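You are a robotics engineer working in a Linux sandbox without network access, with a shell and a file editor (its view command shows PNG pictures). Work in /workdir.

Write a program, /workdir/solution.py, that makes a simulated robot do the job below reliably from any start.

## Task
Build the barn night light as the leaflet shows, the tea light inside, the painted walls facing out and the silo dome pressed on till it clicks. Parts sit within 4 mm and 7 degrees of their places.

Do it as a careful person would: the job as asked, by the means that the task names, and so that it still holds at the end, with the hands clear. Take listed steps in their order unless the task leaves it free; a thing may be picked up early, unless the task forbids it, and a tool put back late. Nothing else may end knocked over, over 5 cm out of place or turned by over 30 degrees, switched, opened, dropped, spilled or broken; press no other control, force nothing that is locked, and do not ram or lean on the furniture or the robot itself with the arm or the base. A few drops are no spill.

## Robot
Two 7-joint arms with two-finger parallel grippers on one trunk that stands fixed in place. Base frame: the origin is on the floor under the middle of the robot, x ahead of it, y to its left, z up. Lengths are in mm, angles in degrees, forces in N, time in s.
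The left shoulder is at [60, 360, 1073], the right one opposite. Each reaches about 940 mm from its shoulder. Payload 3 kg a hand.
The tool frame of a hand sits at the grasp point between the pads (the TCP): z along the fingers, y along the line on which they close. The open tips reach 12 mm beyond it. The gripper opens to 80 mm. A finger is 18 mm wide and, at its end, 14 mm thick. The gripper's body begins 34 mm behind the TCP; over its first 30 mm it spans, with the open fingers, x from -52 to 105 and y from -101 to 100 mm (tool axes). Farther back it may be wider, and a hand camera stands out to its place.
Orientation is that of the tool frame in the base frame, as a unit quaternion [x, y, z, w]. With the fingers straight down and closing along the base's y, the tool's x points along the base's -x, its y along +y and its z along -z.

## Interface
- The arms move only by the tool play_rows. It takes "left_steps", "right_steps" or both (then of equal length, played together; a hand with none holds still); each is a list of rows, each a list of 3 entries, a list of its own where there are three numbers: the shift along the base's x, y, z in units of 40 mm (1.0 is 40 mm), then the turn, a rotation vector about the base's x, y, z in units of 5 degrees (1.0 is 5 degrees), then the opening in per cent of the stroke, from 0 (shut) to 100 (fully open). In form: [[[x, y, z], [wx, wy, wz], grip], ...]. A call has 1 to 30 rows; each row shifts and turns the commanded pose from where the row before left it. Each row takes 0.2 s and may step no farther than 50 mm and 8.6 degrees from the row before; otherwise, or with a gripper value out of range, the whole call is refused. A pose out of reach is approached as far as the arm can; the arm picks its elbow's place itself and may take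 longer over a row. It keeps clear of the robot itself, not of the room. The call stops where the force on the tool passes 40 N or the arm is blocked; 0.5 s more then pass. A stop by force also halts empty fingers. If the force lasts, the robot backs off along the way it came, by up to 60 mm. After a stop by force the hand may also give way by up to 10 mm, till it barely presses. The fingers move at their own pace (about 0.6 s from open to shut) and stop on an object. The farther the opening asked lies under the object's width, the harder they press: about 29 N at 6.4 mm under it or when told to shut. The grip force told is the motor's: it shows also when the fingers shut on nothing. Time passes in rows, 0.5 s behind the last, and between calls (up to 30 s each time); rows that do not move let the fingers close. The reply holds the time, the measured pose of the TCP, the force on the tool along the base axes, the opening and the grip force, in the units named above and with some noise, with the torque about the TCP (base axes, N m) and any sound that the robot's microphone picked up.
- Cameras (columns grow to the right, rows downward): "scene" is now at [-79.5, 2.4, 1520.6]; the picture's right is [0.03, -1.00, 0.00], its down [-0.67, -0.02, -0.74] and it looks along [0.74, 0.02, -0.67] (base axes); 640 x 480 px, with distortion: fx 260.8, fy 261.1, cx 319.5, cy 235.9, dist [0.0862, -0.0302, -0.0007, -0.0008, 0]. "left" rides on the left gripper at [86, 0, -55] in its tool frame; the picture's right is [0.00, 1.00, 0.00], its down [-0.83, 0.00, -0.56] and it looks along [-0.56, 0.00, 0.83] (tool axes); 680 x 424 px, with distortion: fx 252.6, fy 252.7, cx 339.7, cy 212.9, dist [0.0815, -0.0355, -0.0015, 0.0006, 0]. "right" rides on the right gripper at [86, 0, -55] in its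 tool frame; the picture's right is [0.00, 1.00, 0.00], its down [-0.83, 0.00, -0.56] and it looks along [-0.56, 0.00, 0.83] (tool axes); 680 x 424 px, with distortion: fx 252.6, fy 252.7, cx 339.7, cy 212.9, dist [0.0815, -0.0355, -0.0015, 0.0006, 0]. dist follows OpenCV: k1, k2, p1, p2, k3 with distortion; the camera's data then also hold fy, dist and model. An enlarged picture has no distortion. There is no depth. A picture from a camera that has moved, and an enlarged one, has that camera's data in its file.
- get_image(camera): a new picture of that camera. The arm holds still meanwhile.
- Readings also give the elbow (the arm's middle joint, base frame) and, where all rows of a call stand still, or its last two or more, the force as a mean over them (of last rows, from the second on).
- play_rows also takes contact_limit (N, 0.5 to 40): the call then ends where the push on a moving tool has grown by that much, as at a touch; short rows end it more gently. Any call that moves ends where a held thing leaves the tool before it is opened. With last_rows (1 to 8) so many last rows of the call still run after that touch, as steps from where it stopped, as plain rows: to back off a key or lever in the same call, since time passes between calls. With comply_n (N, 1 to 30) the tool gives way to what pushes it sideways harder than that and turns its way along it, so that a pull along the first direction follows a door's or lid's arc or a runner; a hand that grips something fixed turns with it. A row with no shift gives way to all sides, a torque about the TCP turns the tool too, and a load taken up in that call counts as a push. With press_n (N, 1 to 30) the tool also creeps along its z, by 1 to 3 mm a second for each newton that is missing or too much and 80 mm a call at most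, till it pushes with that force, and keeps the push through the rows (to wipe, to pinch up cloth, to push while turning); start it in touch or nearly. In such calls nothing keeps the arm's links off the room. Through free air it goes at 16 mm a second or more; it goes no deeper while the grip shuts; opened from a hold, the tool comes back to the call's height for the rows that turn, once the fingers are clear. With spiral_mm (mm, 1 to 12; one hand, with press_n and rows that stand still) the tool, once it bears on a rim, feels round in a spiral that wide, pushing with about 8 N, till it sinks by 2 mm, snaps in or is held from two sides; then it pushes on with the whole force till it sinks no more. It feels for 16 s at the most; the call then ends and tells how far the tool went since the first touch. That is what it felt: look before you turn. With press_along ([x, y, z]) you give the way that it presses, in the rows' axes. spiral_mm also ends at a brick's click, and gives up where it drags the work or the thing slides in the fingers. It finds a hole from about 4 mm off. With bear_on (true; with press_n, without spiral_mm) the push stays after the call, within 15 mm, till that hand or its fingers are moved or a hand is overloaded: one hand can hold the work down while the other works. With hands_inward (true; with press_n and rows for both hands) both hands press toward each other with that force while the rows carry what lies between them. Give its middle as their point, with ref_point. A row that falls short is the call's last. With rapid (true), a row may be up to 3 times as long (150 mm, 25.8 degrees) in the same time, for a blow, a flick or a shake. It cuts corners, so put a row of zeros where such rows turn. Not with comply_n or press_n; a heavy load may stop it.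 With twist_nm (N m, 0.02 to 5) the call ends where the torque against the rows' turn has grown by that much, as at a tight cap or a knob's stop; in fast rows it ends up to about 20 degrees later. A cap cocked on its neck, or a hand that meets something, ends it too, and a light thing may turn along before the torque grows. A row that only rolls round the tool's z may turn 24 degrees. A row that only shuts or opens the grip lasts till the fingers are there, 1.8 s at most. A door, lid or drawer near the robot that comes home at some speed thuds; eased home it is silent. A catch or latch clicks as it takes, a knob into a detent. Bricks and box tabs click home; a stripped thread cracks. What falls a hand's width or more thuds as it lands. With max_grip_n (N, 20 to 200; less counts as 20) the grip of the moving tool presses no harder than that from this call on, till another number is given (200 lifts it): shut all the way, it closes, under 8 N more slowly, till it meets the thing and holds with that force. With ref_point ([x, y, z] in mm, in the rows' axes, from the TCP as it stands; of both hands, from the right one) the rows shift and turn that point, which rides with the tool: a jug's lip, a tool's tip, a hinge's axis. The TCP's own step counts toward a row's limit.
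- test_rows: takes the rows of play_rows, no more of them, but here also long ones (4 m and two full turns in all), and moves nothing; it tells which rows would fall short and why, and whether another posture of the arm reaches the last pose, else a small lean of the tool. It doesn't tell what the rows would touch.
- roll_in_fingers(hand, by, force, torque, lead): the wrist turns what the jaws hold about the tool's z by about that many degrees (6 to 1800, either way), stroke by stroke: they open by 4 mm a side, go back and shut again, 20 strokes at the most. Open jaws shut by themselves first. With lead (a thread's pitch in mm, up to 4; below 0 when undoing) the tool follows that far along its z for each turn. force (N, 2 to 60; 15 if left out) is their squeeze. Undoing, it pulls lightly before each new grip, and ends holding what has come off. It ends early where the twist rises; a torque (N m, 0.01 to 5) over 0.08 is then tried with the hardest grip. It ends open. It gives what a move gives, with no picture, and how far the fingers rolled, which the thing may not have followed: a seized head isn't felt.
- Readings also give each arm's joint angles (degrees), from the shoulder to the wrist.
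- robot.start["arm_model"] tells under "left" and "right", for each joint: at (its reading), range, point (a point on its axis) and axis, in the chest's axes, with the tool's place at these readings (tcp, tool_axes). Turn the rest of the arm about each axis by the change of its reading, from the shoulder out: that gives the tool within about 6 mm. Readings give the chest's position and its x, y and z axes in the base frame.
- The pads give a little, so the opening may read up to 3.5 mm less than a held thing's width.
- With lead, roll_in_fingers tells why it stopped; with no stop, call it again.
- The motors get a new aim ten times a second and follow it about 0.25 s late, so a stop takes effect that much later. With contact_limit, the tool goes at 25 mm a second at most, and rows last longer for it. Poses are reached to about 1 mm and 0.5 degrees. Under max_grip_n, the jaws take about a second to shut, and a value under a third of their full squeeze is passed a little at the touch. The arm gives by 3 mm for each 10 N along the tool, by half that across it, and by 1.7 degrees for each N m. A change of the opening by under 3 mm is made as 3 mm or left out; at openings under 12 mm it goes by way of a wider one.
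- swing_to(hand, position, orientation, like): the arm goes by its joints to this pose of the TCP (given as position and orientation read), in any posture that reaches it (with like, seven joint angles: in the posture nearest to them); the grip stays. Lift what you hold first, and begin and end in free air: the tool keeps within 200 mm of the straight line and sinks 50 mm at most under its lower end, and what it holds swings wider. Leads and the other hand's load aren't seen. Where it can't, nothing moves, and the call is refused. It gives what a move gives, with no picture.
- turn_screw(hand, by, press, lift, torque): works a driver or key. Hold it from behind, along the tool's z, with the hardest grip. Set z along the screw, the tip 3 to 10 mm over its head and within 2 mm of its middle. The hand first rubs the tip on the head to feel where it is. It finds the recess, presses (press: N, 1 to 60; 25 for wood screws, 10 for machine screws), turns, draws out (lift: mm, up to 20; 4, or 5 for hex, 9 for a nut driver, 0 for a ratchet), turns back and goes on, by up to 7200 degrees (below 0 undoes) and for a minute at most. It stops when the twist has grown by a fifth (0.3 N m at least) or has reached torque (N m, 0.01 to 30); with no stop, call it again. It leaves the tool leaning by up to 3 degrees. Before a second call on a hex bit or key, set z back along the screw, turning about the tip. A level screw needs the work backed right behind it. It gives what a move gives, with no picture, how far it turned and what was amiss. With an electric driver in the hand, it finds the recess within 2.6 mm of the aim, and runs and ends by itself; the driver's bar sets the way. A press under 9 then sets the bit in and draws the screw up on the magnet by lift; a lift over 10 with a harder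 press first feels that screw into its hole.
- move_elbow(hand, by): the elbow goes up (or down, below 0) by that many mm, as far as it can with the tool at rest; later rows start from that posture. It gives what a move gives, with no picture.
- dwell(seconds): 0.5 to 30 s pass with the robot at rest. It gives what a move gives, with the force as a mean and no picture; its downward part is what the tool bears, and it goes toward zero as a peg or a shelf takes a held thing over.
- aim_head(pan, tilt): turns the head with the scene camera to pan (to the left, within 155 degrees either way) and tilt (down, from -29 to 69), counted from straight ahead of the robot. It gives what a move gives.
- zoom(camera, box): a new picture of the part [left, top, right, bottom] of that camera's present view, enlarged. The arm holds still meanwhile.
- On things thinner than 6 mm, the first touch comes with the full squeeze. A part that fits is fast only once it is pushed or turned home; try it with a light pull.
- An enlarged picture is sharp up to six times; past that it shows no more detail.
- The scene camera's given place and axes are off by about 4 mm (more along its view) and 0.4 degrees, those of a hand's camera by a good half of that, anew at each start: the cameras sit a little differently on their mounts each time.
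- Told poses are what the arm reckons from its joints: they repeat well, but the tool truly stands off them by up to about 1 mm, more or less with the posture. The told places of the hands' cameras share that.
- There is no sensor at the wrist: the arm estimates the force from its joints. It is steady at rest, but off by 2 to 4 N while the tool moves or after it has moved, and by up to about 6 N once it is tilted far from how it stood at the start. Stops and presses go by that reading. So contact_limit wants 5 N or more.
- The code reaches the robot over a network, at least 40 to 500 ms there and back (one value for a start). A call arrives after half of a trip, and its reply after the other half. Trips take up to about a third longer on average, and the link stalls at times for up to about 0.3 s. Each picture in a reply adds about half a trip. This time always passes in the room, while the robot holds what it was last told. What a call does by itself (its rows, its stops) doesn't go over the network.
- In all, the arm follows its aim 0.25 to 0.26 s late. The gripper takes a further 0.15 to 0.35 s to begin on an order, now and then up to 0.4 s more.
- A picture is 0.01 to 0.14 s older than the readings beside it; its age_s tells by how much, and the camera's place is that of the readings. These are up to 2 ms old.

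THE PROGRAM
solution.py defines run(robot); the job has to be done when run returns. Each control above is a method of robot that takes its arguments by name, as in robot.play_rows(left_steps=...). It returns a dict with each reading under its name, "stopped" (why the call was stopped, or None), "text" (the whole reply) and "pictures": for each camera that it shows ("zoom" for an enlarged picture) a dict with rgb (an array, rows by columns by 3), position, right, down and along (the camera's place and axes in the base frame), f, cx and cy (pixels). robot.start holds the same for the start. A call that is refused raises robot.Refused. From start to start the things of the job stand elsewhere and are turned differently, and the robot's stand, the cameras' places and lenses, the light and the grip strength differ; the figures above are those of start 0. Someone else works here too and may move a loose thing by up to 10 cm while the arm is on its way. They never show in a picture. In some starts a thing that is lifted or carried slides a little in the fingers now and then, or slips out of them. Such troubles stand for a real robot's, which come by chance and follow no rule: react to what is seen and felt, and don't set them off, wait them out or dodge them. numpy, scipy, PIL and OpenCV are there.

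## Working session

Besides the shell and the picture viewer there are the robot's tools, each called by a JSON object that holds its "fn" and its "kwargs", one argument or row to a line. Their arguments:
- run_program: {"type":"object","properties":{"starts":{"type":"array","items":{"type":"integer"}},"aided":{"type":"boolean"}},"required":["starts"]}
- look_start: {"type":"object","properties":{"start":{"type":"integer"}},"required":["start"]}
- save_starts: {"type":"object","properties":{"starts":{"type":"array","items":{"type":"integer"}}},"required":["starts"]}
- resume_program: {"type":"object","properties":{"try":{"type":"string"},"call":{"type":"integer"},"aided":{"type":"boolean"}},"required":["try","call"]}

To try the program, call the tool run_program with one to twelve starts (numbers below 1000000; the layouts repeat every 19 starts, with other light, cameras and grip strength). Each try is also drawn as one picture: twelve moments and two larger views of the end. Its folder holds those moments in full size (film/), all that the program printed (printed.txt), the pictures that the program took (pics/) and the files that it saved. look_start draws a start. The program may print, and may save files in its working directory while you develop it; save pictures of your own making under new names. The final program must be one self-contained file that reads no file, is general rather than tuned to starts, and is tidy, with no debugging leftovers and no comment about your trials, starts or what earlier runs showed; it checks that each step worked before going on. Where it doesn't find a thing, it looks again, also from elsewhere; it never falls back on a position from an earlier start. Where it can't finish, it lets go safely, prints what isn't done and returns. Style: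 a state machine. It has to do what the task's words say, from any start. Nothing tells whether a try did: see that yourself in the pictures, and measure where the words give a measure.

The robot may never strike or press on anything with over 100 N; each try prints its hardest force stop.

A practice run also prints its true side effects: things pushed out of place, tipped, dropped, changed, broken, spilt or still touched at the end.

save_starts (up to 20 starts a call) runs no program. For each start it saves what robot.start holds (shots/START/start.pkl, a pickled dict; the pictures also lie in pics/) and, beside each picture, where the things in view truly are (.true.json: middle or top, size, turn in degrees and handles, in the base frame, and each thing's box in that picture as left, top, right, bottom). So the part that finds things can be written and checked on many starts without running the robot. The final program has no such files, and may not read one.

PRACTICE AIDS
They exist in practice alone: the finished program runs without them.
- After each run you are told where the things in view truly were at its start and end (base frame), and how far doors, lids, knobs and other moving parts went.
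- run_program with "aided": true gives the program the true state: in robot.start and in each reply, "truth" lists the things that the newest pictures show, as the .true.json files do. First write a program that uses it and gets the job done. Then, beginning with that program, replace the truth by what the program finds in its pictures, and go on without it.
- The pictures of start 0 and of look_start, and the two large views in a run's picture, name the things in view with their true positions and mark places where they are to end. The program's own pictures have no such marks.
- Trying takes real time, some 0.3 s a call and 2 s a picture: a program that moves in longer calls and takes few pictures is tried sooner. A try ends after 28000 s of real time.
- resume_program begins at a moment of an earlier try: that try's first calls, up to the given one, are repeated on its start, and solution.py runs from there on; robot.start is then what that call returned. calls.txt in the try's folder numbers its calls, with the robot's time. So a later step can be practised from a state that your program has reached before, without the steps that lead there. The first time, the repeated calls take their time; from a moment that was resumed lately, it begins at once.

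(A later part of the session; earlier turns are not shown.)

```bash
cd /workdir && grep -v "^\[4 " runs/014_start19/log.txt | sed 's/ q \[[^]]*\]//' | cut -c1-210 | sed -n '5,200p'
```

```text
[5 15] play_ l 21 [ 336.79 -447.18 -106.58]  -> [766.7, 72.0, 942.9] F [1.7, 0.0, 2.8] o 80.0 left joints allow a turn about the tool's z of: [140.0, -200.0]
[6 15] zoom left [0, 0, 680, 424]
[6 15]   fit#54 board 0.96/575 [-5.53 -1.71  3.24 -0.17  0.01  0.25] @ [802.65   5.3  765.24] -100.4 true-err [-0.24  0.27  2.99] 0.6 tilt 0
[7 20] play_ l 12 [-46.91  18.64   3.79]  -> [719.8, 92.3, 947.8] F [0.0, -1.2, 3.8] o 80.0 left joints allow a turn about the tool's z of: [190.0, -150.0]
[8 20] zoom left [0, 0, 680, 424]
[8 20]   fit#55 board 0.96/646 [ 0.26 -0.3  -0.12  0.12  0.01  0.01] @ [802.31   5.1  765.12] -100.4 true-err [-0.67  0.09  2.87] 0.6 tilt 0
[9 24] play_ l 12 [-8.23 -7.31 -1.22]  -> [712.7, 84.1, 945.9] F [2.4, -1.1, 1.3] o 80.0 left joints allow a turn about the tool's z of: [250.0, -100.0]
[10 24] zoom left [0, 0, 680, 424]
[10 24]   fit#56 board 0.99/645 [ 0.35  0.54 -0.28 -0.   -0.02 -0.03] @ [802.77   4.66 764.84] -100.5 true-err [-0.2  -0.34  2.59] 0.5 tilt 0
[11 28] play_ l 12 [ 40.82 -24.     0.29]  -> [753.2, 59.6, 946.3] F [0.9, -0.6, 1.1] o 80.0 left joints allow a turn about the tool's z of: [300.0, -50.0]
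[12 28] zoom left [0, 0, 680, 424]
[12 28]   fit#57 board 0.94/608 [ 0.31  0.32 -0.08 -0.08  0.07  0.05] @ [803.03   4.3  764.76] -100.4 true-err [ 0.1  -0.77  2.51] 0.6 tilt 0
[13 33] play_ l 21 [-323.35  460.37  104.01]  -> [429.0, 520.3, 1050.8] F [1.2, -0.1, 2.2] o 80.0 left joints allow a turn about the tool's z of: [230.0, -150.0]
[14 35] swing l 0   -> [430.4, 519.8, 1050.1] F [0.8, -0.9, 1.5] o 80.0 
[15 40] play_ r 22 [ 329.04  467.36 -107.94]  -> [758.6, -53.2, 941.2] F [0.0, 0.2, -2.3] o 80.0 right joints allow a turn about the tool's z of: [200.0, -140.0]
[16 40] zoom right [0, 0, 680, 424]
[16 40]   fit#58 board 0.91/586 [-1.9  -0.42 -2.37 -0.14  0.14 -0.17] @ [802.79   6.83 759.73] -100.7 true-err [-0.13  1.72 -2.52] 0.3 tilt 0
[17 44] play_ r 12 [-50.49 -15.23  -1.79]  -> [708.5, -68.0, 940.2] F [1.9, -0.2, 0.4] o 80.0 right joints allow a turn about the tool's z of: [150.0, -190.0]
[18 44] zoom right [0, 0, 680, 424]
[18 44]   fit#59 board 0.93/515 [ 1.91  2.27 -0.16  0.19 -0.1   0.06] @ [804.66   4.53 759.56] -100.6 true-err [ 1.62 -0.49 -2.69] 0.4 tilt 0
[19 48] play_ r 12 [-8.31  3.47 -0.43]  -> [699.7, -65.6, 939.6] F [1.9, -1.6, -0.4] o 80.0 right joints allow a turn about the tool's z of: [100.0, -250.0]
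[20 48] zoom right [0, 0, 680, 424]
[20 48]   fit#60 board 0.95/637 [ 2.73 -0.84 -0.26 -0.05 -0.22  0.03] @ [803.33   2.01 759.3 ] -100.6 true-err [ 0.35 -2.87 -2.95] 0.4 tilt 0
[21 52] play_ r 12 [44.96 26.23  0.31]  -> [745.1, -38.3, 940.2] F [0.2, 0.6, 0.4] o 80.0 right joints allow a turn about the tool's z of: [50.0, -300.0]
[22 52] zoom right [0, 0, 680, 424]
[22 52]   fit#61 board 0.95/708 [ 0.67 -2.55 -0.3  -0.1  -0.22 -0.06] @ [800.7    1.82 759.  ] -100.6 true-err [-2.19 -2.93 -3.25] 0.4 tilt 0
[22 52]   fit#62 board 0.98/750 [ 4.39  3.83 -0.88  0.    0.   -0.17] @ [804.41  -0.51 761.03] -100.7 true-err [ 1.41 -5.51 -1.22] 0.3 tilt 0
[23 58] play_ r 22 [-314.85 -481.53  109.9 ]  -> [429.5, -519.6, 1050.4] F [-0.7, -1.3, -0.5] o 80.0 right joints allow a turn about the tool's z of: [150.0, -230.0]
[24 59] swing r 0   -> [429.5, -520.3, 1050.0] F [0.8, 0.2, -0.3] o 80.0 
[25 60] aim_h r 0   -> [429.5, -520.4, 1050.0] F [0.7, 0.3, -0.6] o 80.0 
[26 60] zoom scene [160, 120, 480, 360]
[26 60]   fit#63 board 0.98/718 [-0.1   0.05  0.    0.    0.    0.02] @ [801.34   4.55 762.  ] -100.5 true-err [-1.66 -0.45 -0.25] 0.5 tilt 0
[26 60]   fit#64 rack 0.94/541 [-3.01  5.19  0.    0.    0.    0.16] @ [727.32 342.52 758.  ] -97.8 
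[26 60]   fit#65 roof 0.84/470 [-0.87  5.06  0.    0.    0.    0.16] @ [ 926.09 -264.52  740.  ] -87.1 true-err [-1.91 -0.52  0.  ] -0.1 tilt 0
[26 60]   fit#66 dome 1.00/90 [-0.94  4.66  0.    0.    0.    0.  ] @ [ 816.81 -337.92  740.  ] -90.0 
[26 60]   fit#67 cupola 0.82/186 [-2.45  4.59  0.    0.    0.    0.69] @ [627.16 111.35 740.  ] -84.3 true-err [-1.84 -0.65  0.01] 0.7 tilt 0
[26 60]   fit#68 lower white ring 0.91/149 [-1.25  4.69  0.    0.    0.    0.  ] @ [ 785.46 -243.63  740.  ] -90.0 
[26 60]   fit#69 red ring 1.00/148 [-1.26  4.26  0.    0.    0.    0.  ] @ [ 658.65 -290.52  740.  ] -90.0 
[26 60]   fit#70 upper white ring 0.87/142 [-1.4   4.39  0.    0.    0.    0.  ] @ [ 644.72 -196.72  740.  ] -90.0 true-err [-1.28 -0.72  0.01] -5.0 tilt 0
[26 60]   fit#71 tea light 0.86/138 [-2.08  4.6   0.    0.    0.    0.  ] @ [649.32  12.74 740.  ] -90.0 true-err [-0.68 -0.26  0.5 ] 2.0 tilt 0
[26 60] == choose 
[26 60] == pick tea light
[26 60]   plan left [ -1.2    0.    19.29   0.   -20.     0.  ] 23 5
[27 68] play_ l 21 [ 219.23 -505.9  -150.27]  -> [648.6, 12.7, 900.7] F [-0.1, -1.6, 0.5] o 48.0 left joints allow a turn about the tool's z of: [160.0, -220.0]
[28 70] play_ l 7 [  1.03   1.2  -81.41]  -> [649.4, 15.2, 818.5] F [2.0, -0.9, 0.8] o 48.0 left joints allow a turn about the tool's z of: [150.0, -230.0]
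[29 70] zoom left [233, 120, 445, 252]
[29 70]   fit#72 tea light 0.72/184 [ 1.87  0.33  1.12  0.    0.   -0.  ] @ [651.2   13.07 741.12] -105.0 true-err [1.2  0.07 1.62] -13.0 tilt 0
[30 73] play_ l 6 [  2.26  -0.7  -24.07]  -> [652.3, 14.4, 795.5] F [2.2, -1.5, -1.0] o 48.0 left joints allow a turn about the tool's z of: [150.0, -230.0]
[31 76] play_ l 13 [ -0.79  -0.18 -31.09] 9.0 -> [651.0, 14.5, 763.8] F [1.7, -0.5, 0.1] o 48.0 left joints allow a turn about the tool's z of: [150.0, -230.0]
[32 78] play_ l 3 [ 0.51 -0.28 -3.39] 9.0 -> [651.5, 13.7, 760.6] F [0.5, -1.8, 1.7] o 48.0 left joints allow a turn about the tool's z of: [150.0, -230.0]
[33 80] play_ l 2 [0 0 0]  -> [651.5, 13.7, 760.7] F [0.5, -1.8, 1.7] o 34.2 left joints allow a turn about the tool's z of: [150.0, -230.0]
[34 82] play_ l 6 [ 0.  0. 14.]  -> [652.1, 14.0, 774.6] F [-0.8, -0.5, 0.6] o 34.2 left joints allow a turn about the tool's z of: [150.0, -230.0]
[34 82] == carry tea light
[35 84] play_ l 8 [  0.     0.   131.51]  -> [651.2, 14.4, 906.0] F [2.6, -2.0, 0.1] o 34.2 left joints allow a turn about the tool's z of: [160.0, -220.0]
[36 88] play_ l 15 [177.53  20.86   0.11]  -> [829.5, 34.3, 906.9] F [0.9, -2.6, 1.4] o 34.2 left joints allow a turn about the tool's z of: [220.0, -140.0]
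[37 91] play_ l 8 [ -0.77   0.96 -97.32]  -> [828.7, 35.5, 808.9] F [0.5, -1.2, -0.5] o 34.2 left joints allow a turn about the tool's z of: [220.0, -140.0]
[37 91] == insert tea light
[38 91] zoom left [0, 0, 680, 424]
[38 91]   fit#73 board 0.96/719 [ 1.37  0.09 -0.08  0.    0.   -0.07] @ [802.71   4.64 761.92] -100.6 true-err [-0.29 -0.36 -0.33] 0.4 tilt 0
[38 91]   fit#74 tea light 0.49/162 [ 0.74  0.19  0.55 -0.   -0.17 -0.  ] @ [829.01  35.46 788.46] -25.4 true-err [-1.04 -0.52 -0.04] -12.4 tilt 0
[39 94] play_ l 9 [  1.8   -0.47 -21.54] 9.0 -> [830.7, 35.3, 787.6] F [0.3, -2.2, 1.4] o 34.2 left joints allow a turn about the tool's z of: [220.0, -140.0]
[40 94] zoom left [0, 0, 680, 424]
[40 94]   fit#75 board 0.99/558 [-0.16  0.06  0.06  0.    0.    0.01] @ [802.56   4.7  762.06] -100.6 true-err [-0.44 -0.3  -0.19] 0.4 tilt 0
[40 94]   fit#76 tea light 0.44/162 [-0.02 -0.    0.    0.04  0.01 -0.02] @ [831.01  35.43 766.87] -25.4 true-err [-1.02 -0.53  0.37] -12.4 tilt 0
[41 99] play_ l 19 [-0.38 -0.4  -9.31] 9.0 -> [829.7, 34.4, 779.2] F [0.4, -2.4, 1.6] o 34.2 left joints allow a turn about the tool's z of: [220.0, -140.0]
[41 99] == release tea light
[42 101] play_ l 2 [0 0 0]  -> [829.9, 34.5, 778.2] F [1.2, -1.9, 0.3] o 46.1 left joints allow a turn about the tool's z of: [220.0, -140.0]
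[43 103] play_ l 8 [ 0.  0. 60.]  -> [829.7, 34.1, 837.9] F [2.0, -0.9, 0.1] o 46.1 left joints allow a turn about the tool's z of: [220.0, -140.0]
[43 103] == check tea light
[44 103] zoom left [0, 0, 680, 424]
[44 103]   fit#77 board 0.90/1034 [ 0.19 -0.25 -0.27  0.    0.    0.04] @ [802.75   4.44 761.73] -100.5 true-err [-0.25 -0.56 -0.52] 0.5 tilt 0
[44 103]   fit#78 tea light 0.70/139 [ 0.42 -0.13 -0.1   1.18 -0.08 -0.  ] @ [830.56  34.46 758.63] -100.5 true-err [-0.79 -0.45  1.13] -87.5 tilt 0
[44 103] PRINT The tea light is on.
[44 103] == choose tea light
[44 103] == drag front gable
[44 103]   haul rack [727.32 342.52 -97.81] [719.32 366.52 -97.81]
[45 106] play_ l 5 [ 0.    0.   61.78]  -> [830.2, 34.1, 900.4] F [0.7, -0.3, -0.3] o 46.1 left joints allow a turn about the tool's z of: [220.0, -140.0]
[46 110] play_ l 19 [-133.21  344.88   -0.76]  -> [696.4, 380.6, 900.7] F [1.3, -2.0, 1.8] o 20.2 left joints allow a turn about the tool's z of: [320.0, -70.0]
[47 112] play_ l 5 [  0.59  -1.62 -37.2 ]  -> [696.8, 378.6, 862.5] F [1.0, -1.3, 1.1] o 20.2 left joints allow a turn about the tool's z of: [320.0, -70.0]
[48 112] zoom left [0, 0, 680, 424]
[48 112]   fit#79 rack 0.78/608 [ 2.15 -0.05 -0.15  0.    0.   -0.03] @ [729.47 342.47 757.85] -97.8 
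[49 115] play_ l 6 [  2.36  -0.17 -28.58]  -> [699.9, 378.7, 834.7] F [2.1, -1.9, 2.8] o 20.2 left joints allow a turn about the tool's z of: [320.0, -70.0]
[50 118] play_ l 11 [ -0.74   0.24 -27.35] 9.0 -> [698.4, 379.1, 807.1] F [1.5, -1.2, 0.1] o 20.2 left joints allow a turn about the tool's z of: [320.0, -70.0]
[51 120] play_ l 4 [ 0.76 -0.16 -3.75] 9.0 -> [699.7, 378.7, 803.4] F [1.1, -2.2, 0.9] o 20.2 left joints allow a turn about the tool's z of: [320.0, -70.0]
[52 121] play_ l 2 [0 0 0]  -> [699.5, 378.6, 803.6] F [1.5, -1.0, 1.9] o 8.0 left joints allow a turn about the tool's z of: [320.0, -70.0]
[53 124] play_ l 8 [-10.17  24.04   0.  ]  -> [690.7, 399.3, 805.0] F [4.4, -7.1, 2.7] o 8.0 left joints allow a turn about the tool's z of: [320.0, -70.0]
[54 126] play_ l 2 [0 0 0]  -> [690.8, 399.2, 805.1] F [1.3, -1.4, 1.5] o 17.9 left joints allow a turn about the tool's z of: [320.0, -70.0]
[55 128] play_ l 8 [ 0.  0. 60.]  -> [688.8, 402.5, 863.6] F [0.6, -1.3, 1.0] o 17.9 left joints allow a turn about the tool's z of: [320.0, -70.0]
[56 128] zoom left [0, 0, 680, 424]
[56 128]   fit#80 rack 0.77/567 [ 1.4  -7.12 -0.32  0.    0.   -1.31] @ [720.73 359.4  757.68] -99.1 
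[56 128] == choose front gable
[56 128] == drag front gable
[56 128]   haul board [ 802.75    4.44 -100.51] [ 787.93   21.36 -104.08]
[57 131] play_ l 4 [ 0.    0.   29.31]  -> [689.0, 402.6, 892.5] F [0.6, 0.1, 1.5] o 17.9 left joints allow a turn about the tool's z of: [320.0, -70.0]
[58 132] move_ l 0   -> [689.0, 402.8, 892.3] F [1.3, 1.1, 1.2] o 17.9 left hand out of reach, approached as far as the arm can: row 1
[59 136] play_ l 15 [-259.   117.2  157.7]  -> [429.3, 519.2, 1050.5] F [-0.7, -0.9, 0.4] o 17.9 left joints allow a turn about the tool's z of: [230.0, -140.0]
[60 138] swing l 0   -> [430.1, 519.7, 1049.6] F [0.8, -0.9, 1.2] o 17.9 
[61 143] play_ r 22 [ 389.64  441.91 -146.89]  -> [820.0, -78.5, 902.4] F [0.4, 0.2, -0.5] o 21.8 right joints allow a turn about the tool's z of: [130.0, -230.0]
[62 143] zoom right [0, 0, 680, 424]
[62 143]   fit#81 board 0.90/584 [-1.45 -0.02 -0.38  0.    0.    0.07] @ [801.31   4.42 761.62] -100.4 true-err [-1.69 -0.58 -0.63] 0.6 tilt 0
[63 146] play_ r 5 [ -2.04   0.22 -22.14]  -> [817.9, -78.9, 879.9] F [1.0, 0.0, -0.7] o 21.8 right joints allow a turn about the tool's z of: [130.0, -230.0]
[64 150] play_ r 14 [ -0.11   0.51 -32.9 ] 9.0 -> [817.5, -78.5, 846.5] F [-0.7, -2.3, -1.1] o 21.8 right joints allow a turn about the tool's z of: [130.0, -230.0]
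[65 151] play_ r 3 [ 0.29  0.11 -3.5 ] 9.0 -> [817.7, -78.4, 842.6] F [-0.2, -1.2, -0.5] o 21.8 right joints allow a turn about the tool's z of: [130.0, -230.0]
[66 153] play_ r 2 [0 0 0]  -> [817.8, -78.5, 842.8] F [1.3, -1.7, -1.2] o 9.9 right joints allow a turn about the tool's z of: [130.0, -230.0]
[67 155] play_ r 8 [-18.65  16.     0.  ]  -> [800.4, -65.1, 842.4] F [1.7, -6.0, 0.2] o 9.9 right joints allow a turn about the tool's z of: [130.0, -230.0]
[68 157] play_ r 2 [0 0 0]  -> [800.1, -64.9, 842.4] F [0.5, -1.7, 0.2] o 19.8 right joints allow a turn about the tool's z of: [130.0, -230.0]
[69 160] play_ r 8 [ 0.  0. 60.]  -> [799.3, -61.8, 903.2] F [0.4, 0.4, -0.2] o 19.8 right joints allow a turn about the tool's z of: [130.0, -230.0]
[70 160] zoom right [0, 0, 680, 424]
[70 160]   fit#82 board 0.92/581 [ 0.11 -2.33 -0.49  0.    0.    1.26] @ [788.04  19.02 761.51] -102.8 true-err [-0.96 -0.98 -0.74] 0.2 tilt 0
[70 160] == choose front gable
[70 160] == pick front gable
[70 160]   plan left [-0.   0.  83.5  0.  -0.   0. ] 0 0
[71 165] play_ r 22 [-369.11 -458.06  147.11]  -> [430.5, -521.7, 1049.8] F [0.6, 0.1, 0.7] o 19.8 right joints allow a turn about the tool's z of: [190.0, -230.0]
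[72 167] swing r 0   -> [429.7, -519.6, 1050.1] F [1.0, -0.8, -0.1] o 19.8 
[73 171] play_ l 18 [ 384.65 -240.21 -148.42]  -> [814.8, 280.0, 900.2] F [0.7, -1.9, 0.9] o 21.1 left joints allow a turn about the tool's z of: [130.0, -220.0]
[74 171] zoom left [0, 0, 680, 424]
[74 171]   fit#83 rack 0.67/406 [-0.13  0.48  0.13  0.    0.    0.5 ] @ [720.59 359.88 758.13] -98.6 
[75 174] play_ l 6 [  0.89   0.99 -26.35]  -> [815.3, 281.2, 874.5] F [-0.1, -0.4, 1.3] o 21.1 left joints allow a turn about the tool's z of: [130.0, -220.0]
[76 177] play_ l 12 [  0.02  -0.4  -28.87] 9.0 -> [815.3, 281.1, 845.6] F [1.2, -0.6, 0.8] o 21.1 left joints allow a turn about the tool's z of: [130.0, -220.0]
[77 178] play_ l 4 [ 0.02 -0.3  -3.97] 9.0 -> [815.8, 281.1, 841.8] F [1.6, -0.2, 1.0] o 21.1 left joints allow a turn about the tool's z of: [130.0, -230.0]
[78 180] play_ l 2 [0 0 0]  -> [815.6, 281.2, 841.6] F [1.1, -0.1, 0.7] o 8.0 left joints allow a turn about the tool's z of: [130.0, -230.0]
[79 182] play_ l 6 [ 0.  0. 14.]  -> [815.3, 281.1, 856.4] F [1.8, -1.7, 0.1] o 8.0 left joints allow a turn about the tool's z of: [130.0, -220.0]
[79 182] == carry front gable
[80 185] play_ l 7 [  0.     0.   122.14]  -> [815.1, 280.9, 978.3] F [0.4, -1.0, 0.8] o 8.0 left joints allow a turn about the tool's z of: [130.0, -220.0]
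[81 188] play_ l 11 [ -40.65 -222.43    0.24]  -> [774.4, 58.2, 977.8] F [2.0, 0.3, -0.2] o 8.0 left joints allow a turn about the tool's z of: [140.0, -200.0]
[82 190] play_ l 7 [  0.05   0.27 -95.82]  -> [774.3, 58.1, 882.2] F [1.6, -1.9, 3.1] o 8.0 left joints allow a turn about the tool's z of: [140.0, -210.0]
[82 190] == insert front gable
[83 190] zoom left [0, 0, 680, 424]
[83 190]   fit#84 board 0.94/485 [ 1.78  0.38 -0.14  0.    0.   -0.04] @ [789.82  19.41 761.86] -102.9 true-err [ 0.82 -0.59 -0.39] 0.1 tilt 0
[83 190]   fit#85 front gable 0.63/331 [-0.08  0.18 -0.37  0.3  -0.04 -0.12] @ [773.81  57.84 799.14] -102.7 true-err [0.92 0.85 0.64] 0.3 tilt 0
[84 193] play_ l 10 [  2.05   0.6  -23.28] 9.0 -> [776.7, 58.8, 858.7] F [2.0, -0.6, 1.5] o 8.0 left joints allow a turn about the tool's z of: [140.0, -210.0]
[85 193] zoom left [0, 0, 680, 424]
[85 193]   fit#86 board 0.91/453 [-0.13 -0.13  0.19  0.    0.   -0.02] @ [789.7   19.28 762.19] -102.9 true-err [ 0.7  -0.72 -0.06] 0.1 tilt 0
[85 193]   fit#87 front gable 0.25/336 [-0.05  0.07  0.01  0.02 -0.04  0.01] @ [776.12  57.82 775.94] -102.8 true-err [ 0.25 -0.14  0.44] 0.2 tilt 0
[86 199] play_ l 22 [ -0.34   0.37 -15.26] 9.0 -> [775.9, 59.7, 845.5] F [-0.5, -0.8, 3.2] o 8.0 left joints allow a turn about the tool's z of: [140.0, -210.0]
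[86 199] == release front gable
[87 201] play_ l 2 [0 0 0]  -> [775.8, 59.7, 844.6] F [-0.7, -1.7, 1.8] o 17.9 left joints allow a turn about the tool's z of: [140.0, -210.0]
[88 203] play_ l 8 [ 0.  0. 60.]  -> [775.8, 59.2, 904.6] F [0.3, -0.8, 1.2] o 17.9 left joints allow a turn about the tool's z of: [140.0, -210.0]
[88 203] == check front gable
[89 203] zoom left [0, 0, 680, 424]
[89 203]   fit#88 board 0.78/661 [0.   0.03 0.05 0.   0.   0.02] @ [789.7   19.3  762.05] -102.9 true-err [ 0.7 -0.7 -0.2] 0.1 tilt 0
[89 203]   fit#89 front gable 0.37/335 [ 0.02 -0.39 -0.3  -0.61  0.54 -0.32] @ [775.65  58.39 761.75] -103.2 true-err [-0.03 -0.12  0.25] -0.2 tilt 0
[89 203] PRINT Trouble: the front gable does not show in its place
[89 203] == recover front gable
[89 203] == finish front gable
[90 205] play_ l 2 [0 0 0]  -> [775.9, 59.2, 904.6] F [0.3, -0.8, 1.2] o 28.2 left joints allow a turn about the tool's z of: [140.0, -210.0]
[91 207] play_ r 2 [0 0 0]  -> [429.8, -519.6, 1050.0] F [-0.1, -1.2, -0.9] o 29.8 right joints allow a turn about the tool's z of: [190.0, -230.0]
[92 212] play_ l 22 [-345.9  460.8  145.4]  -> [429.3, 520.1, 1049.9] F [2.8, 0.1, 2.0] o 28.2 left joints allow a turn about the tool's z of: [230.0, -190.0]
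[93 214] swing l 0   -> [430.3, 519.8, 1049.6] F [2.4, -0.4, 2.0] o 28.2 
[93 214] PRINT Not done: front gable, back gable, left wall, right wall, roof, cupola, heart, lower white ring, red ring, upper white ring, dome, left sunflower, right sunflower, right pine, left pine, right fe
[93 214] real 223.50139212608337 cpu 9.628641186
```

```bash
cd /workdir && ls && cat build.sh && cat src/1_kit.py
```

```text
ba.py
build.sh
data
dev.py
devwrap.py
exlib.py
exp.py
fake.py
final.py
lay.py
m.png
m1.png
m2.png
mont.py
pics
runs
shots
solution.py
src
start0
t1.py
t2.py
t3.py
t4.py
t5.py
vt.py
#!/bin/bash
cd /workdir; cat src/[1-9]_*.py > final.py
if [ "$1" = final ]; then cp final.py solution.py; else cat final.py devwrap.py > solution.py; fi
python -c "import ast;ast.parse(open('solution.py').read())"; wc -l final.py
"""Builds the barn night light as its leaflet shows.

The things are known as models made of convex solids. Their poses come from
fitting the models' edges to the pictures; the same models serve to choose
grasps that are in reach and touch nothing else. The job itself is the state
machine `Job` at the end of this file.

Units are mm, degrees and N. A pose is a 4 x 4 matrix. Seen from its front, a
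thing's own x runs to the right, its y to the back and its z up.
"""
import itertools
from dataclasses import dataclass

import cv2
import numpy as np
from scipy.ndimage import gaussian_filter1d, maximum_filter
from scipy.optimize import least_squares
from scipy.spatial import ConvexHull
from scipy.spatial.transform import Rotation

# ---------------------------------------------------------------------- poses

UP = np.array([0.0, 0.0, 1.0])


def norm(v):
    return np.linalg.norm(v, axis=-1)


def unit(v):
    return v / np.maximum(norm(v), 1e-9)[..., None]


def wrap(angle):
    return (angle + 180) % 360 - 180


def shift(x=0.0, y=0.0, z=0.0):
    pose = np.eye(4)
    pose[:3, 3] = x, y, z
    return pose


def turn(x=0.0, y=0.0, z=0.0):
    """The pose that turns by this rotation vector."""
    pose = np.eye(4)
    pose[:3, :3] = cv2.Rodrigues(np.radians([x, y, z]))[0]
    return pose


def motion(six):
    return shift(*six[:3]) @ turn(*six[3:])


def six_of(pose):
    """The shift and the rotation vector of a pose."""
    return np.r_[pose[:3, 3], Rotation.from_matrix(pose[:3, :3]).as_rotvec(degrees=True)]


def inv(pose):
    return np.linalg.inv(pose)


def apply(pose, points):
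    return np.asarray(points, float) @ pose[:3, :3].T + pose[:3, 3]


def yaw_of(pose):
    return np.degrees(np.arctan2(pose[1, 0], pose[0, 0]))


def tilt_of(pose):
    return np.degrees(np.arccos(np.clip(pose[2, 2], -1, 1)))


# --------------------------------------------------------------------- shapes

OAK, BIRCH, HOLE = (185, 130, 72), (210, 175, 122), (70, 42, 22)
RED, WHITE, SLATE = (170, 40, 35), (235, 230, 218), (76, 77, 81)
GREEN, YELLOW, BROWN = (45, 115, 60), (240, 180, 40), (80, 45, 25)
PINK, BLACK, STEEL = (215, 55, 115), (40, 38, 36), (200, 198, 190)


class Shape:
    """A union of convex solids, each given as (corners, colour)."""

    def __init__(self, *solids):
        planes, edges = [], []
        for corners, _ in solids:
            hull = ConvexHull(corners)
            planes.append(np.unique(hull.equations.round(5), axis=0))
            edges += self._edge_samples(hull)
        self.planes = np.vstack(planes)
        counts = [len(p) for p in planes]
        self.first_plane = np.cumsum([0] + counts[:-1])
        self.solid_of_plane = np.repeat(np.arange(len(solids)), counts)
        self.colours = np.array([colour for _, colour in solids], float)
        edges = np.vstack(edges)
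        self.points, self.tangents, self.normals = edges[:, 0], edges[:, 1], edges[:, 2:]
        self.sharp = (self.normals[:, 0] * self.normals[:, 1]).sum(1) < 0.85
        self.corners = np.vstack([corners for corners, _ in solids])
        self.middle = (self.corners.min(0) + self.corners.max(0)) / 2
        self.half_size = np.ptp(self.corners, axis=0) / 2
        self.radius = norm(self.corners - self.middle).max()

    @staticmethod
    def _edge_samples(hull):
        """Points 2 mm apart on the edges, each with its tangent and both face normals."""
        samples, normals = [], hull.equations[:, :3]
        for face, neighbours in enumerate(hull.neighbors):
            for k, other in enumerate(neighbours):
                if other > face and normals[face] @ normals[other] < 0.99999:
                    a, b = hull.points[np.delete(hull.simplices[face], k)]
                    count = max(1, round(norm(b - a) / 2))
                    sample = np.tile([a, unit(b - a), normals[face], normals[other]], (count, 1, 1))
                    sample[:, 0] += np.outer((np.arange(count) + 0.5) / count, b - a)
                    samples.append(sample)
        return samples

    def cast(self, eye, rays):
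        """Where rays first meet the shape: distance (inf for a miss), colour, normal."""
        slope = rays @ self.planes[:, :3].T + 1e-12
        reach = -(self.planes[:, :3] @ eye + self.planes[:, 3]) / slope
        entering = np.where(slope < 0, reach, -np.inf)
        near = np.maximum.reduceat(entering, self.first_plane, axis=1)
        far = np.minimum.reduceat(np.where(slope > 0, reach, np.inf), self.first_plane, axis=1)
        near[(near > far) | (near < 0)] = np.inf
        solid = near.argmin(1)
        plane = np.where(self.solid_of_plane == solid[:, None], entering, -np.inf).argmax(1)
        return near.min(1), self.colours[solid], self.planes[plane, :3]

    def distance(self, points):
        """How far the nearest of the points lies outside the shape, at least."""
        over = points @ self.planes[:, :3].T + self.planes[:, 3]
        return np.maximum.reduceat(over, self.first_plane, axis=1).min()


def box(xs, ys, zs, colour):
    """A block; a single number stands for plus and minus that much."""
    spans = [(-s, s) if np.isscalar(s) else s for s in (xs, ys, zs)]
    return np.array(list(itertools.product(*spans)), float), colour


def plate(outline, colour, ys=(-4, 4)):
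    return np.array([(x, y, z) for x, z in outline for y in ys], float), colour


def paint(outline, colour, coat=1):
    """Paint on a plate's front."""
    return plate(outline, colour, (-4 - 0.05 * coat, -3.9))


def mirrored(*half):
    return [(side * x, z) for x, z in half for side in (-1, 1)]


def oblong(x, z, half_width, half_height):
    return [(x + i * half_width, z + k * half_height) for i in (-1, 1) for k in (-1, 1)]


def circle(x, z, radius, count=32, start=0):
    angles = np.radians(start + np.arange(count) * 360 / count)
    return list(zip(x + radius * np.cos(angles), z + radius * np.sin(angles)))


def lathe(profile, colour, x=0, y=0, count=32):
    return np.array([(*xy, z) for r, z in profile for xy in circle(x, y, r, count)]), colour


def peg(half_width, root, tip):
    """A tab with its lead-in."""
    shank = box(half_width, 4, (root, tip + 1.5 * np.sign(root - tip)), BIRCH)[0]
    return np.vstack([shank, box(half_width - 1.5, 2.5, (tip,), BIRCH)[0]]), BIRCH


def slot(x, y, half_x, half_y, z=0, colour=HOLE):
    return box((x - half_x, x + half_x), (y - half_y, y + half_y), (z - 0.1, z + 0.03), colour)


def window(x, z):
    """A framed window; what shows through it is not known."""
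    return [paint(oblong(x, z, 7, 7), WHITE, 2)]


TAB = 9.0
BOARD_SIZE = np.array([160.0, 88.0, 22.0])      # half width, half depth, height
RACK_SIZE = np.array([125.0, 130.0, 18.0])
DOWEL = np.array([78.0, 32.0, 99.5])            # its top
BARN = (-35, 22)

BOARD = Shape(
    box(*BOARD_SIZE[:2], (-BOARD_SIZE[2], 0), OAK),
    lathe([(5, 0), (5, DOWEL[2] - 1.5), (3.5, DOWEL[2])], BIRCH, *DOWEL[:2], count=16),
    slot(-35, 66, 30.2, 4.2), slot(-35, -22, 30.2, 4.2), slot(-79, 22, 4.2, 24.2),
    slot(9, 22, 4.2, 24.2), slot(-128, 58, 9.2, 4.2), slot(134, 58, 9.2, 4.2),
    slot(-125, -12, 6.2, 4.2), slot(128, -14, 6.2, 4.2),
    slot(-115, -66, 19.2, 4.2), slot(75, -66, 19.2, 4.2))
RACK = Shape(box(*RACK_SIZE[:2], (-RACK_SIZE[2], 0), BIRCH))
GABLE_OUTLINE = mirrored((48, 0), (48, 55), (32.5, 84), (0, 98))
GABLE = Shape(
    plate(GABLE_OUTLINE, BIRCH), peg(30, 0, -TAB), paint(GABLE_OUTLINE, RED), *window(0, 69),
    paint(oblong(0, 44.5, 22.5, 1.5), WHITE, 2),
    *[paint(oblong(x, 23, 1.5, 23), WHITE, 2) for x in (-21, 21)])
WALL_OUTLINE = mirrored((37.5, 0), (39.5, 4), (39.5, 54))
WALL = Shape(plate(WALL_OUTLINE, BIRCH), peg(24, 0, -TAB), paint(WALL_OUTLINE, RED),
             *window(-18, 32), *window(18, 32))
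PINE = Shape(
    peg(9, 0, -TAB), box(12, 4, (0, 4), BROWN), box(5, 4, (4, 14), BROWN),
    plate(mirrored((20, 14), (9.5, 34)), GREEN), plate(mirrored((16, 34), (6.5, 53)), GREEN),
    plate(mirrored((12, 53), (1.2, 75)), GREEN))
SUNFLOWER = Shape(
    peg(6, 0, -TAB), plate(mirrored((9, 0), (3, 8)), GREEN), box(2.5, 4, (8, 30), GREEN),
    *[plate(circle(0, 42, 15.3, 4, start), YELLOW) for start in (0, 30, 60)],
    paint(circle(0, 42, 6.7, 16), BROWN))
HEART = Shape(
    peg(5, 0, -TAB), box(8, 4, (0, 3), BIRCH), box(2.5, 3.95, (3, 11), BIRCH),
    *[plate([(side * x, z) for x, z in [(0, 7), (10.5, 17.4), (12.3, 20.4), (12.8, 23.2),
                                        (11.8, 26.7), (8.6, 29.1), (4.5, 29.2), (1.4, 27), (0, 24)]],
            PINK) for side in (-1, 1)])
FENCE = Shape(
    peg(19, 0, -TAB), box(28, 4, (0, 6), WHITE), box(28, 4, (20, 26), WHITE),
    *[plate(oblong(x, 16, 4, 16) + [(x, 37)], WHITE) for x in (-22.5, -7.5, 7.5, 22.5)])
ROOF = Shape(
    box(11, 54, (50, 65), SLATE), peg(5, 65, 65 + TAB),
    *[plate([(side * x, z) for x, z in pitch], SLATE, (-54, 54)) for side in (-1, 1) for pitch in
      ([(52.5, 0), (57.7, 0), (35.5, 39.6), (32.5, 36)], [(32.5, 36), (35.5, 39.6), (0, 55), (0, 50)])])
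CUPOLA = Shape(
    box(17, 17, (24, 28), SLATE), box(14, 14, (0, 24), WHITE), slot(0, 0, 5.2, 4.2, 28, BLACK),
    *[box(8, 14.1, (z - 1, z + 1), SLATE) for z in (8, 12, 16)])
TEA_LIGHT = Shape(lathe([(17, 0), (18, 1), (18, 16), (17, 17)], WHITE),
                  lathe([(3, 17), (4.3, 23), (0.6, 35)], YELLOW, count=16))
WHITE_RING, RED_RING = (Shape(lathe([(22, 0), (23, 1), (23, 29), (22, 30)], colour),
                              lathe([(5.5, 29.9), (5.5, 30.03)], np.multiply(colour, 0.4), count=16))
                        for colour in (WHITE, RED))
DOME = Shape(lathe([(24, 0)] + [(24 * np.cos(a), 12 + 16.7 * np.sin(a))
                                for a in np.radians([0, 15, 30, 45, 60, 75, 88])], SLATE))

PALM = Shape(
    plate(mirrored((22, -34), (31, -42), (31, -104)), WHITE, (-101, 101)),
    box((-52, -31), 17, (-80, -42), WHITE), plate([(31, -92), (31, -76), (75, -58), (75, -75)], BLACK, (-13, 13)),
    box((73, 105), 13, (-82, -47), BLACK), lathe([(48, -104), (48, -260)], WHITE, count=8))
FINGER = Shape(
    plate(mirrored((9, -5.5), (9, 9), (6, 12)), BLACK, (0, 8.5)),
    plate(mirrored((9, -5.5), (9, 9), (6, 12)), STEEL, (8.5, 14)),
    (np.array([(x, y, z) for x in (-10, 10) for y, z in
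               [(8, -5.5), (14, -5.5), (26, -25), (26, -36), (10, -36)]], float), STEEL))


class Thing:
    """A shape with a pose, which is kept relative to what carries it."""

    def __init__(self, name, shape, carrier=None, local=None):
        self.name, self.shape, self.carrier, self.local = name, shape, carrier, local

    @property
    def known(self):
        return self.local is not None and (self.carrier is None or self.carrier.known)

    @property
    def pose(self):
        return self.carrier.pose @ self.local if self.carrier else self.local

    @pose.setter
    def pose(self, pose):
        self.local = inv(self.carrier.pose) @ pose if self.carrier else pose

    def hand_to(self, carrier):
        pose = self.pose
        self.carrier = carrier
        self.pose = pose

    def rides_on(self, other):
        return self is other or (self.carrier is not None and self.carrier.rides_on(other))

    def corners(self):
        return apply(self.pose, self.shape.corners)

    def middle(self):
        return apply(self.pose, self.shape.middle)


def gap(a, b, enough=15.0):
    """The room between two things, known up to `enough`; below zero they overlap."""
    room = enough
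    if norm(a.middle() - b.middle()) < a.shape.radius + b.shape.radius + enough:
        for one, other in (a, b), (b, a):
            points = apply(inv(other.pose) @ one.pose, one.shape.points)
            near = (abs(points - other.shape.middle) < other.shape.half_size + enough).all(1)
            if near.any():
                room = min(room, other.shape.distance(points[near]))
    return room
```

```bash
cd /workdir && cat src/2_vision.py
```

```text
# --------------------------------------------------------------------- seeing

# Brightness and two hues; brightness counts less, since it goes with the light.
OPPONENT = np.array([[0.25, 0.25, 0.25], [0.7, 0.0, -0.7], [-0.4, 0.8, -0.4]], np.float32).T
SEARCHED = np.arange(520, 1040, 4.0), np.arange(-660, 700, 4.0)     # x and y of the table in reach


@dataclass
class Match:
    """How well a model lies on a picture."""
    share: float = 0.0      # of the edge points in view, those found where the model has them
    count: int = 0

    def good(self, share=0.55):
        return self.share >= share and self.count >= 12


class View:
    """An undistorted picture, with the things that may show in it."""

    def __init__(self, picture, camera, things, table_height, table_colour):
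        self.rgb = picture["rgb"].astype(np.float32)
        self.tones = self.rgb @ OPPONENT
        self.size = np.array(self.rgb.shape[1::-1])
        self.focal, self.centre = picture["f"], np.array([picture["cx"], picture["cy"]])
        self.camera, self.eye = camera, camera[:3, 3]
        self.things, self.table_height, self.table_colour = things, table_height, table_colour

    def project(self, points):
        local = (points - self.eye) @ self.camera[:3, :3]
        return self.centre + self.focal * local[..., :2] / np.maximum(local[..., 2:], 1.0)

    def rays(self, pixels):
        local = np.c_[(pixels - self.centre) / self.focal, np.ones(len(pixels))]
        return unit(local @ self.camera[:3, :3].T)

    def shows(self, pixels):
        return ((pixels > 4) & (pixels < self.size - 5)).all(-1)

    @staticmethod
    def sample(image, pixels):
        return cv2.remap(image, pixels.astype(np.float32), None, cv2.INTER_LINEAR,
                         borderMode=cv2.BORDER_REPLICATE)

    def render(self, pixels):
        """The distance and the colour that the models give at these pixels."""
        rays = self.rays(pixels)
        depth = (self.eye[2] - self.table_height + 3) / np.maximum(-rays[:, 2], 1e-3)
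        colour = np.tile(self.table_colour, (len(rays), 1))
        for thing in self.things:
            if not thing.known:
                continue
            to_middle, pose = thing.middle() - self.eye, thing.pose
            near = np.flatnonzero(to_middle @ to_middle - (rays @ to_middle) ** 2 < thing.shape.radius ** 2)
            if len(near):
                reach, coat, normal = thing.shape.cast(apply(inv(pose), self.eye), rays[near] @ pose[:3, :3])
                hit = reach < depth[near]
                depth[near[hit]] = reach[hit]
                colour[near[hit]] = coat[hit] * (0.62 + 0.38 * np.maximum(normal[hit] @ pose[2, :3], -0.3))[:, None]
        return depth, colour

    def edges(self, things):
        """The clean, unhidden edges of the things: points, normals in the picture, colour steps."""
        points, tangents = [], []
        for thing in things:
            shape, pose = thing.shape, thing.pose
            facing = ((apply(inv(pose), self.eye) - shape.points)[:, None] * shape.normals).sum(2) > 0
            drawn = np.where(shape.sharp, facing.any(1), facing[:, 0] != facing[:, 1])
            points.append(apply(pose, shape.points[drawn]))
            tangents.append(shape.tangents[drawn] @ pose[:3, :3].T)
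        points, tangents = np.vstack(points), np.vstack(tangents)
        pixels = self.project(points)
        keep = np.flatnonzero(self.shows(pixels))
        keep = keep[::len(keep) // 1200 + 1]
        keep = keep[self.render(pixels[keep])[0] > norm(points[keep] - self.eye) - 0.7]
        points, pixels = points[keep], pixels[keep]
        normals = unit(self.project(points + 0.1 * tangents[keep]) - pixels)[:, ::-1] * (-1, 1)
        beside = pixels + np.array([-2, -0.5, 0.5, 2])[:, None, None] * normals
        tones = (self.render(beside.reshape(-1, 2))[1] @ OPPONENT).reshape(4, -1, 3)
        steps = tones[2] - tones[1]
        blur = norm(tones[1] - tones[0]) + norm(tones[3] - tones[2])
        clean = (norm(steps) > 16) & (blur < 0.4 * norm(steps))
        return points[clean], normals[clean], steps[clean]

    def offsets(self, points, normals, steps, reach):
        """How far along its normal (px) each edge lies in the picture; nan where it doesn't show."""
        limit = np.clip(reach * self.focal / norm(points - self.eye), 2.5, 60)
        along = np.arange(-np.ceil(limit.max()) - 3, np.ceil(limit.max()) + 3.1, 0.5)
        line = self.project(points)[:, None] + along[:, None] * normals[:, None]
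        aside = normals[:, None, ::-1] * (-1, 1)
        tones = sum(self.sample(self.tones, line + k * aside) for k in (-1, 0, 1)) / 3
        change = 6 * gaussian_filter1d(tones, 1.4, axis=1, order=1)
        response = (change * unit(steps)[:, None]).sum(2)
        likeness = response / np.maximum(norm(change), 1e-3)
        strength = response / norm(steps)[:, None]
        peak = ((response == maximum_filter(response, (1, 3))) & (likeness > 0.5)
                & (strength > 0.15) & (response > 5) & (abs(along) <= limit[:, None]))
        merit = peak * likeness * np.minimum(strength, 0.8) * (1 - 0.6 * (along / limit[:, None]) ** 2)
        row, best = np.arange(len(points)), merit.argmax(1).clip(1, len(along) - 2)
        before, at, after = (response[row, best + k] for k in (-1, 0, 1))
        fine = 0.25 * (before - after) / np.minimum(before - 2 * at + after, -1e-6)
        return np.where(peak[row, best], along[best] + fine, np.nan)

    def fit(self, thing, spread, reach=8.0, about=None):
        """Moves the thing till its edges lie on the picture's.

        `spread` is the doubt about each of the three shifts and turns, in the
        frame `about` (by default the thing's own); `reach` is how far to search.
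        """
        about = thing.pose if about is None else about
        start, spread, six = inv(about) @ thing.pose, np.array(spread, float), np.zeros(6)
        group = [t for t in self.things if t.rides_on(thing)]
        reaches = [reach * 0.6 ** k for k in range(8) if reach * 0.6 ** k > 1.3]
        for reach in reaches[:1] + reaches + [1.0]:
            points, normals, steps = self.edges(group)
            if len(points) < 8:
                return Match()
            offsets = self.offsets(points, normals, steps, reach)
            found = np.isfinite(offsets)
            if found.sum() < 8:
                return Match(0.0, len(points))
            points, normals, offsets = points[found], normals[found], offsets[found]
            local = apply(inv(about @ motion(six)), points)
            slopes = np.stack([((self.project(apply(about @ motion(six + 0.01 * d), local))
                                 - self.project(points)) * normals).sum(1) / 0.01
                               for d in np.diag(spread)], 1)
            scale = self.focal / norm(points - self.eye)
            drift, change = six / np.maximum(spread, 1e-9), np.zeros(6)
            for width in (1.0, 0.6, 0.4, 0.25, 0.2):
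                noise = np.maximum(width * reach * scale, 0.45)
                weight = 0.15 / (noise ** 2 + (offsets - slopes @ change) ** 2) * min(reach, 3) ** 2
                change = np.linalg.solve((slopes.T * weight) @ slopes + np.eye(6),
                                         (slopes.T * weight) @ offsets - drift)
            six += change * spread
            thing.pose = about @ motion(six) @ start
        close = abs(offsets - slopes @ change) < np.maximum(0.5 * scale, 0.9)
        return Match(close.sum() / len(found), len(found))

    def likeness(self, colour):
        """A map of how much each pixel looks like this colour, in light or in shade."""
        smooth = cv2.GaussianBlur(self.rgb, (0, 0), 1.0)
        ratio = np.log((smooth + 10) / (np.float32(colour) + 10))
        light = ratio.mean(2)
        off_hue = norm(ratio - light[..., None]) / (0.16 + 0.3 * np.log(colour).std())
        off_light = np.maximum(abs(light + 0.25) - 0.45, 0) / 0.15
        return np.exp(-0.5 * (off_hue ** 2 + off_light ** 2)).astype(np.float32)

    def on_level(self, pixels, height):
        rays = self.rays(pixels)
        return self.eye + rays * ((height - self.eye[2]) / np.minimum(rays[:, 2], -1e-3))[:, None]

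    def outline(self, points):
        return cv2.convexHull(self.project(points).round().astype(np.int32))[:, 0]

    def guesses(self, shape, poses, count):
        """Where on the table the picture has the shape's colour and outline, best first.

        `poses` are the ways in which it may stand, each at x = y = 0.
        """
        alike = self.likeness(shape.colours[0])
        alike *= alike > self.likeness(self.table_colour)
        for thing in self.things:
            if thing.known and thing.carrier is None and thing.shape is not PALM:
                cv2.fillConvexPoly(alike, self.outline((thing.corners() + thing.middle() / 4) * 0.8), 0)
        places = np.stack(np.meshgrid(*SEARCHED, apply(poses[0], shape.middle)[2]), -1)[:, :, 0]
        pixels = self.project(places)
        filled = cv2.GaussianBlur(self.sample(alike, pixels) * self.shows(pixels), (0, 0), shape.radius / 12)
        seeds = np.argwhere((filled == maximum_filter(filled, 7)) & (filled > 0.1))
        found = []
        for seed in sorted(seeds, key=lambda s: -filled[tuple(s)])[:2 * count]:
            for pose in poses:
                pose = shift(*places[tuple(seed)][:2]) @ pose
                outline = self.outline(apply(pose, shape.corners))
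                rim = int(np.ptp(outline, axis=0).max() / 12) + 2
                corner, size = outline.min(0) - rim, np.ptp(outline, axis=0) + 2 * rim + 1
                if (size > 1.5 * self.size).any():
                    continue
                body = cv2.fillConvexPoly(np.zeros(size[::-1], np.float32), outline - corner, 1)
                around = cv2.dilate(body, np.ones((2 * rim + 1,) * 2)) - body
                patch = cv2.warpAffine(alike, np.c_[np.eye(2), size // 2 - corner], 2 * size)
                scores = cv2.matchTemplate(patch, body / body.sum() - around / around.sum(), cv2.TM_CCORR)
                _, score, _, best = cv2.minMaxLoc(scores)
                middle = apply(pose, shape.middle)
                moved = self.on_level(self.project(middle[None]) + best - size // 2, middle[2])[0]
                found.append((score, shift(*(moved - middle)) @ pose))
        return [pose for _, pose in sorted(found, key=lambda f: -f[0])[:count]]


def camera_of(picture):
    pose = np.eye(4)
    pose[:3] = np.column_stack([picture[key] for key in ("right", "down", "along", "position")])
    return motion(six_of(pose))
```

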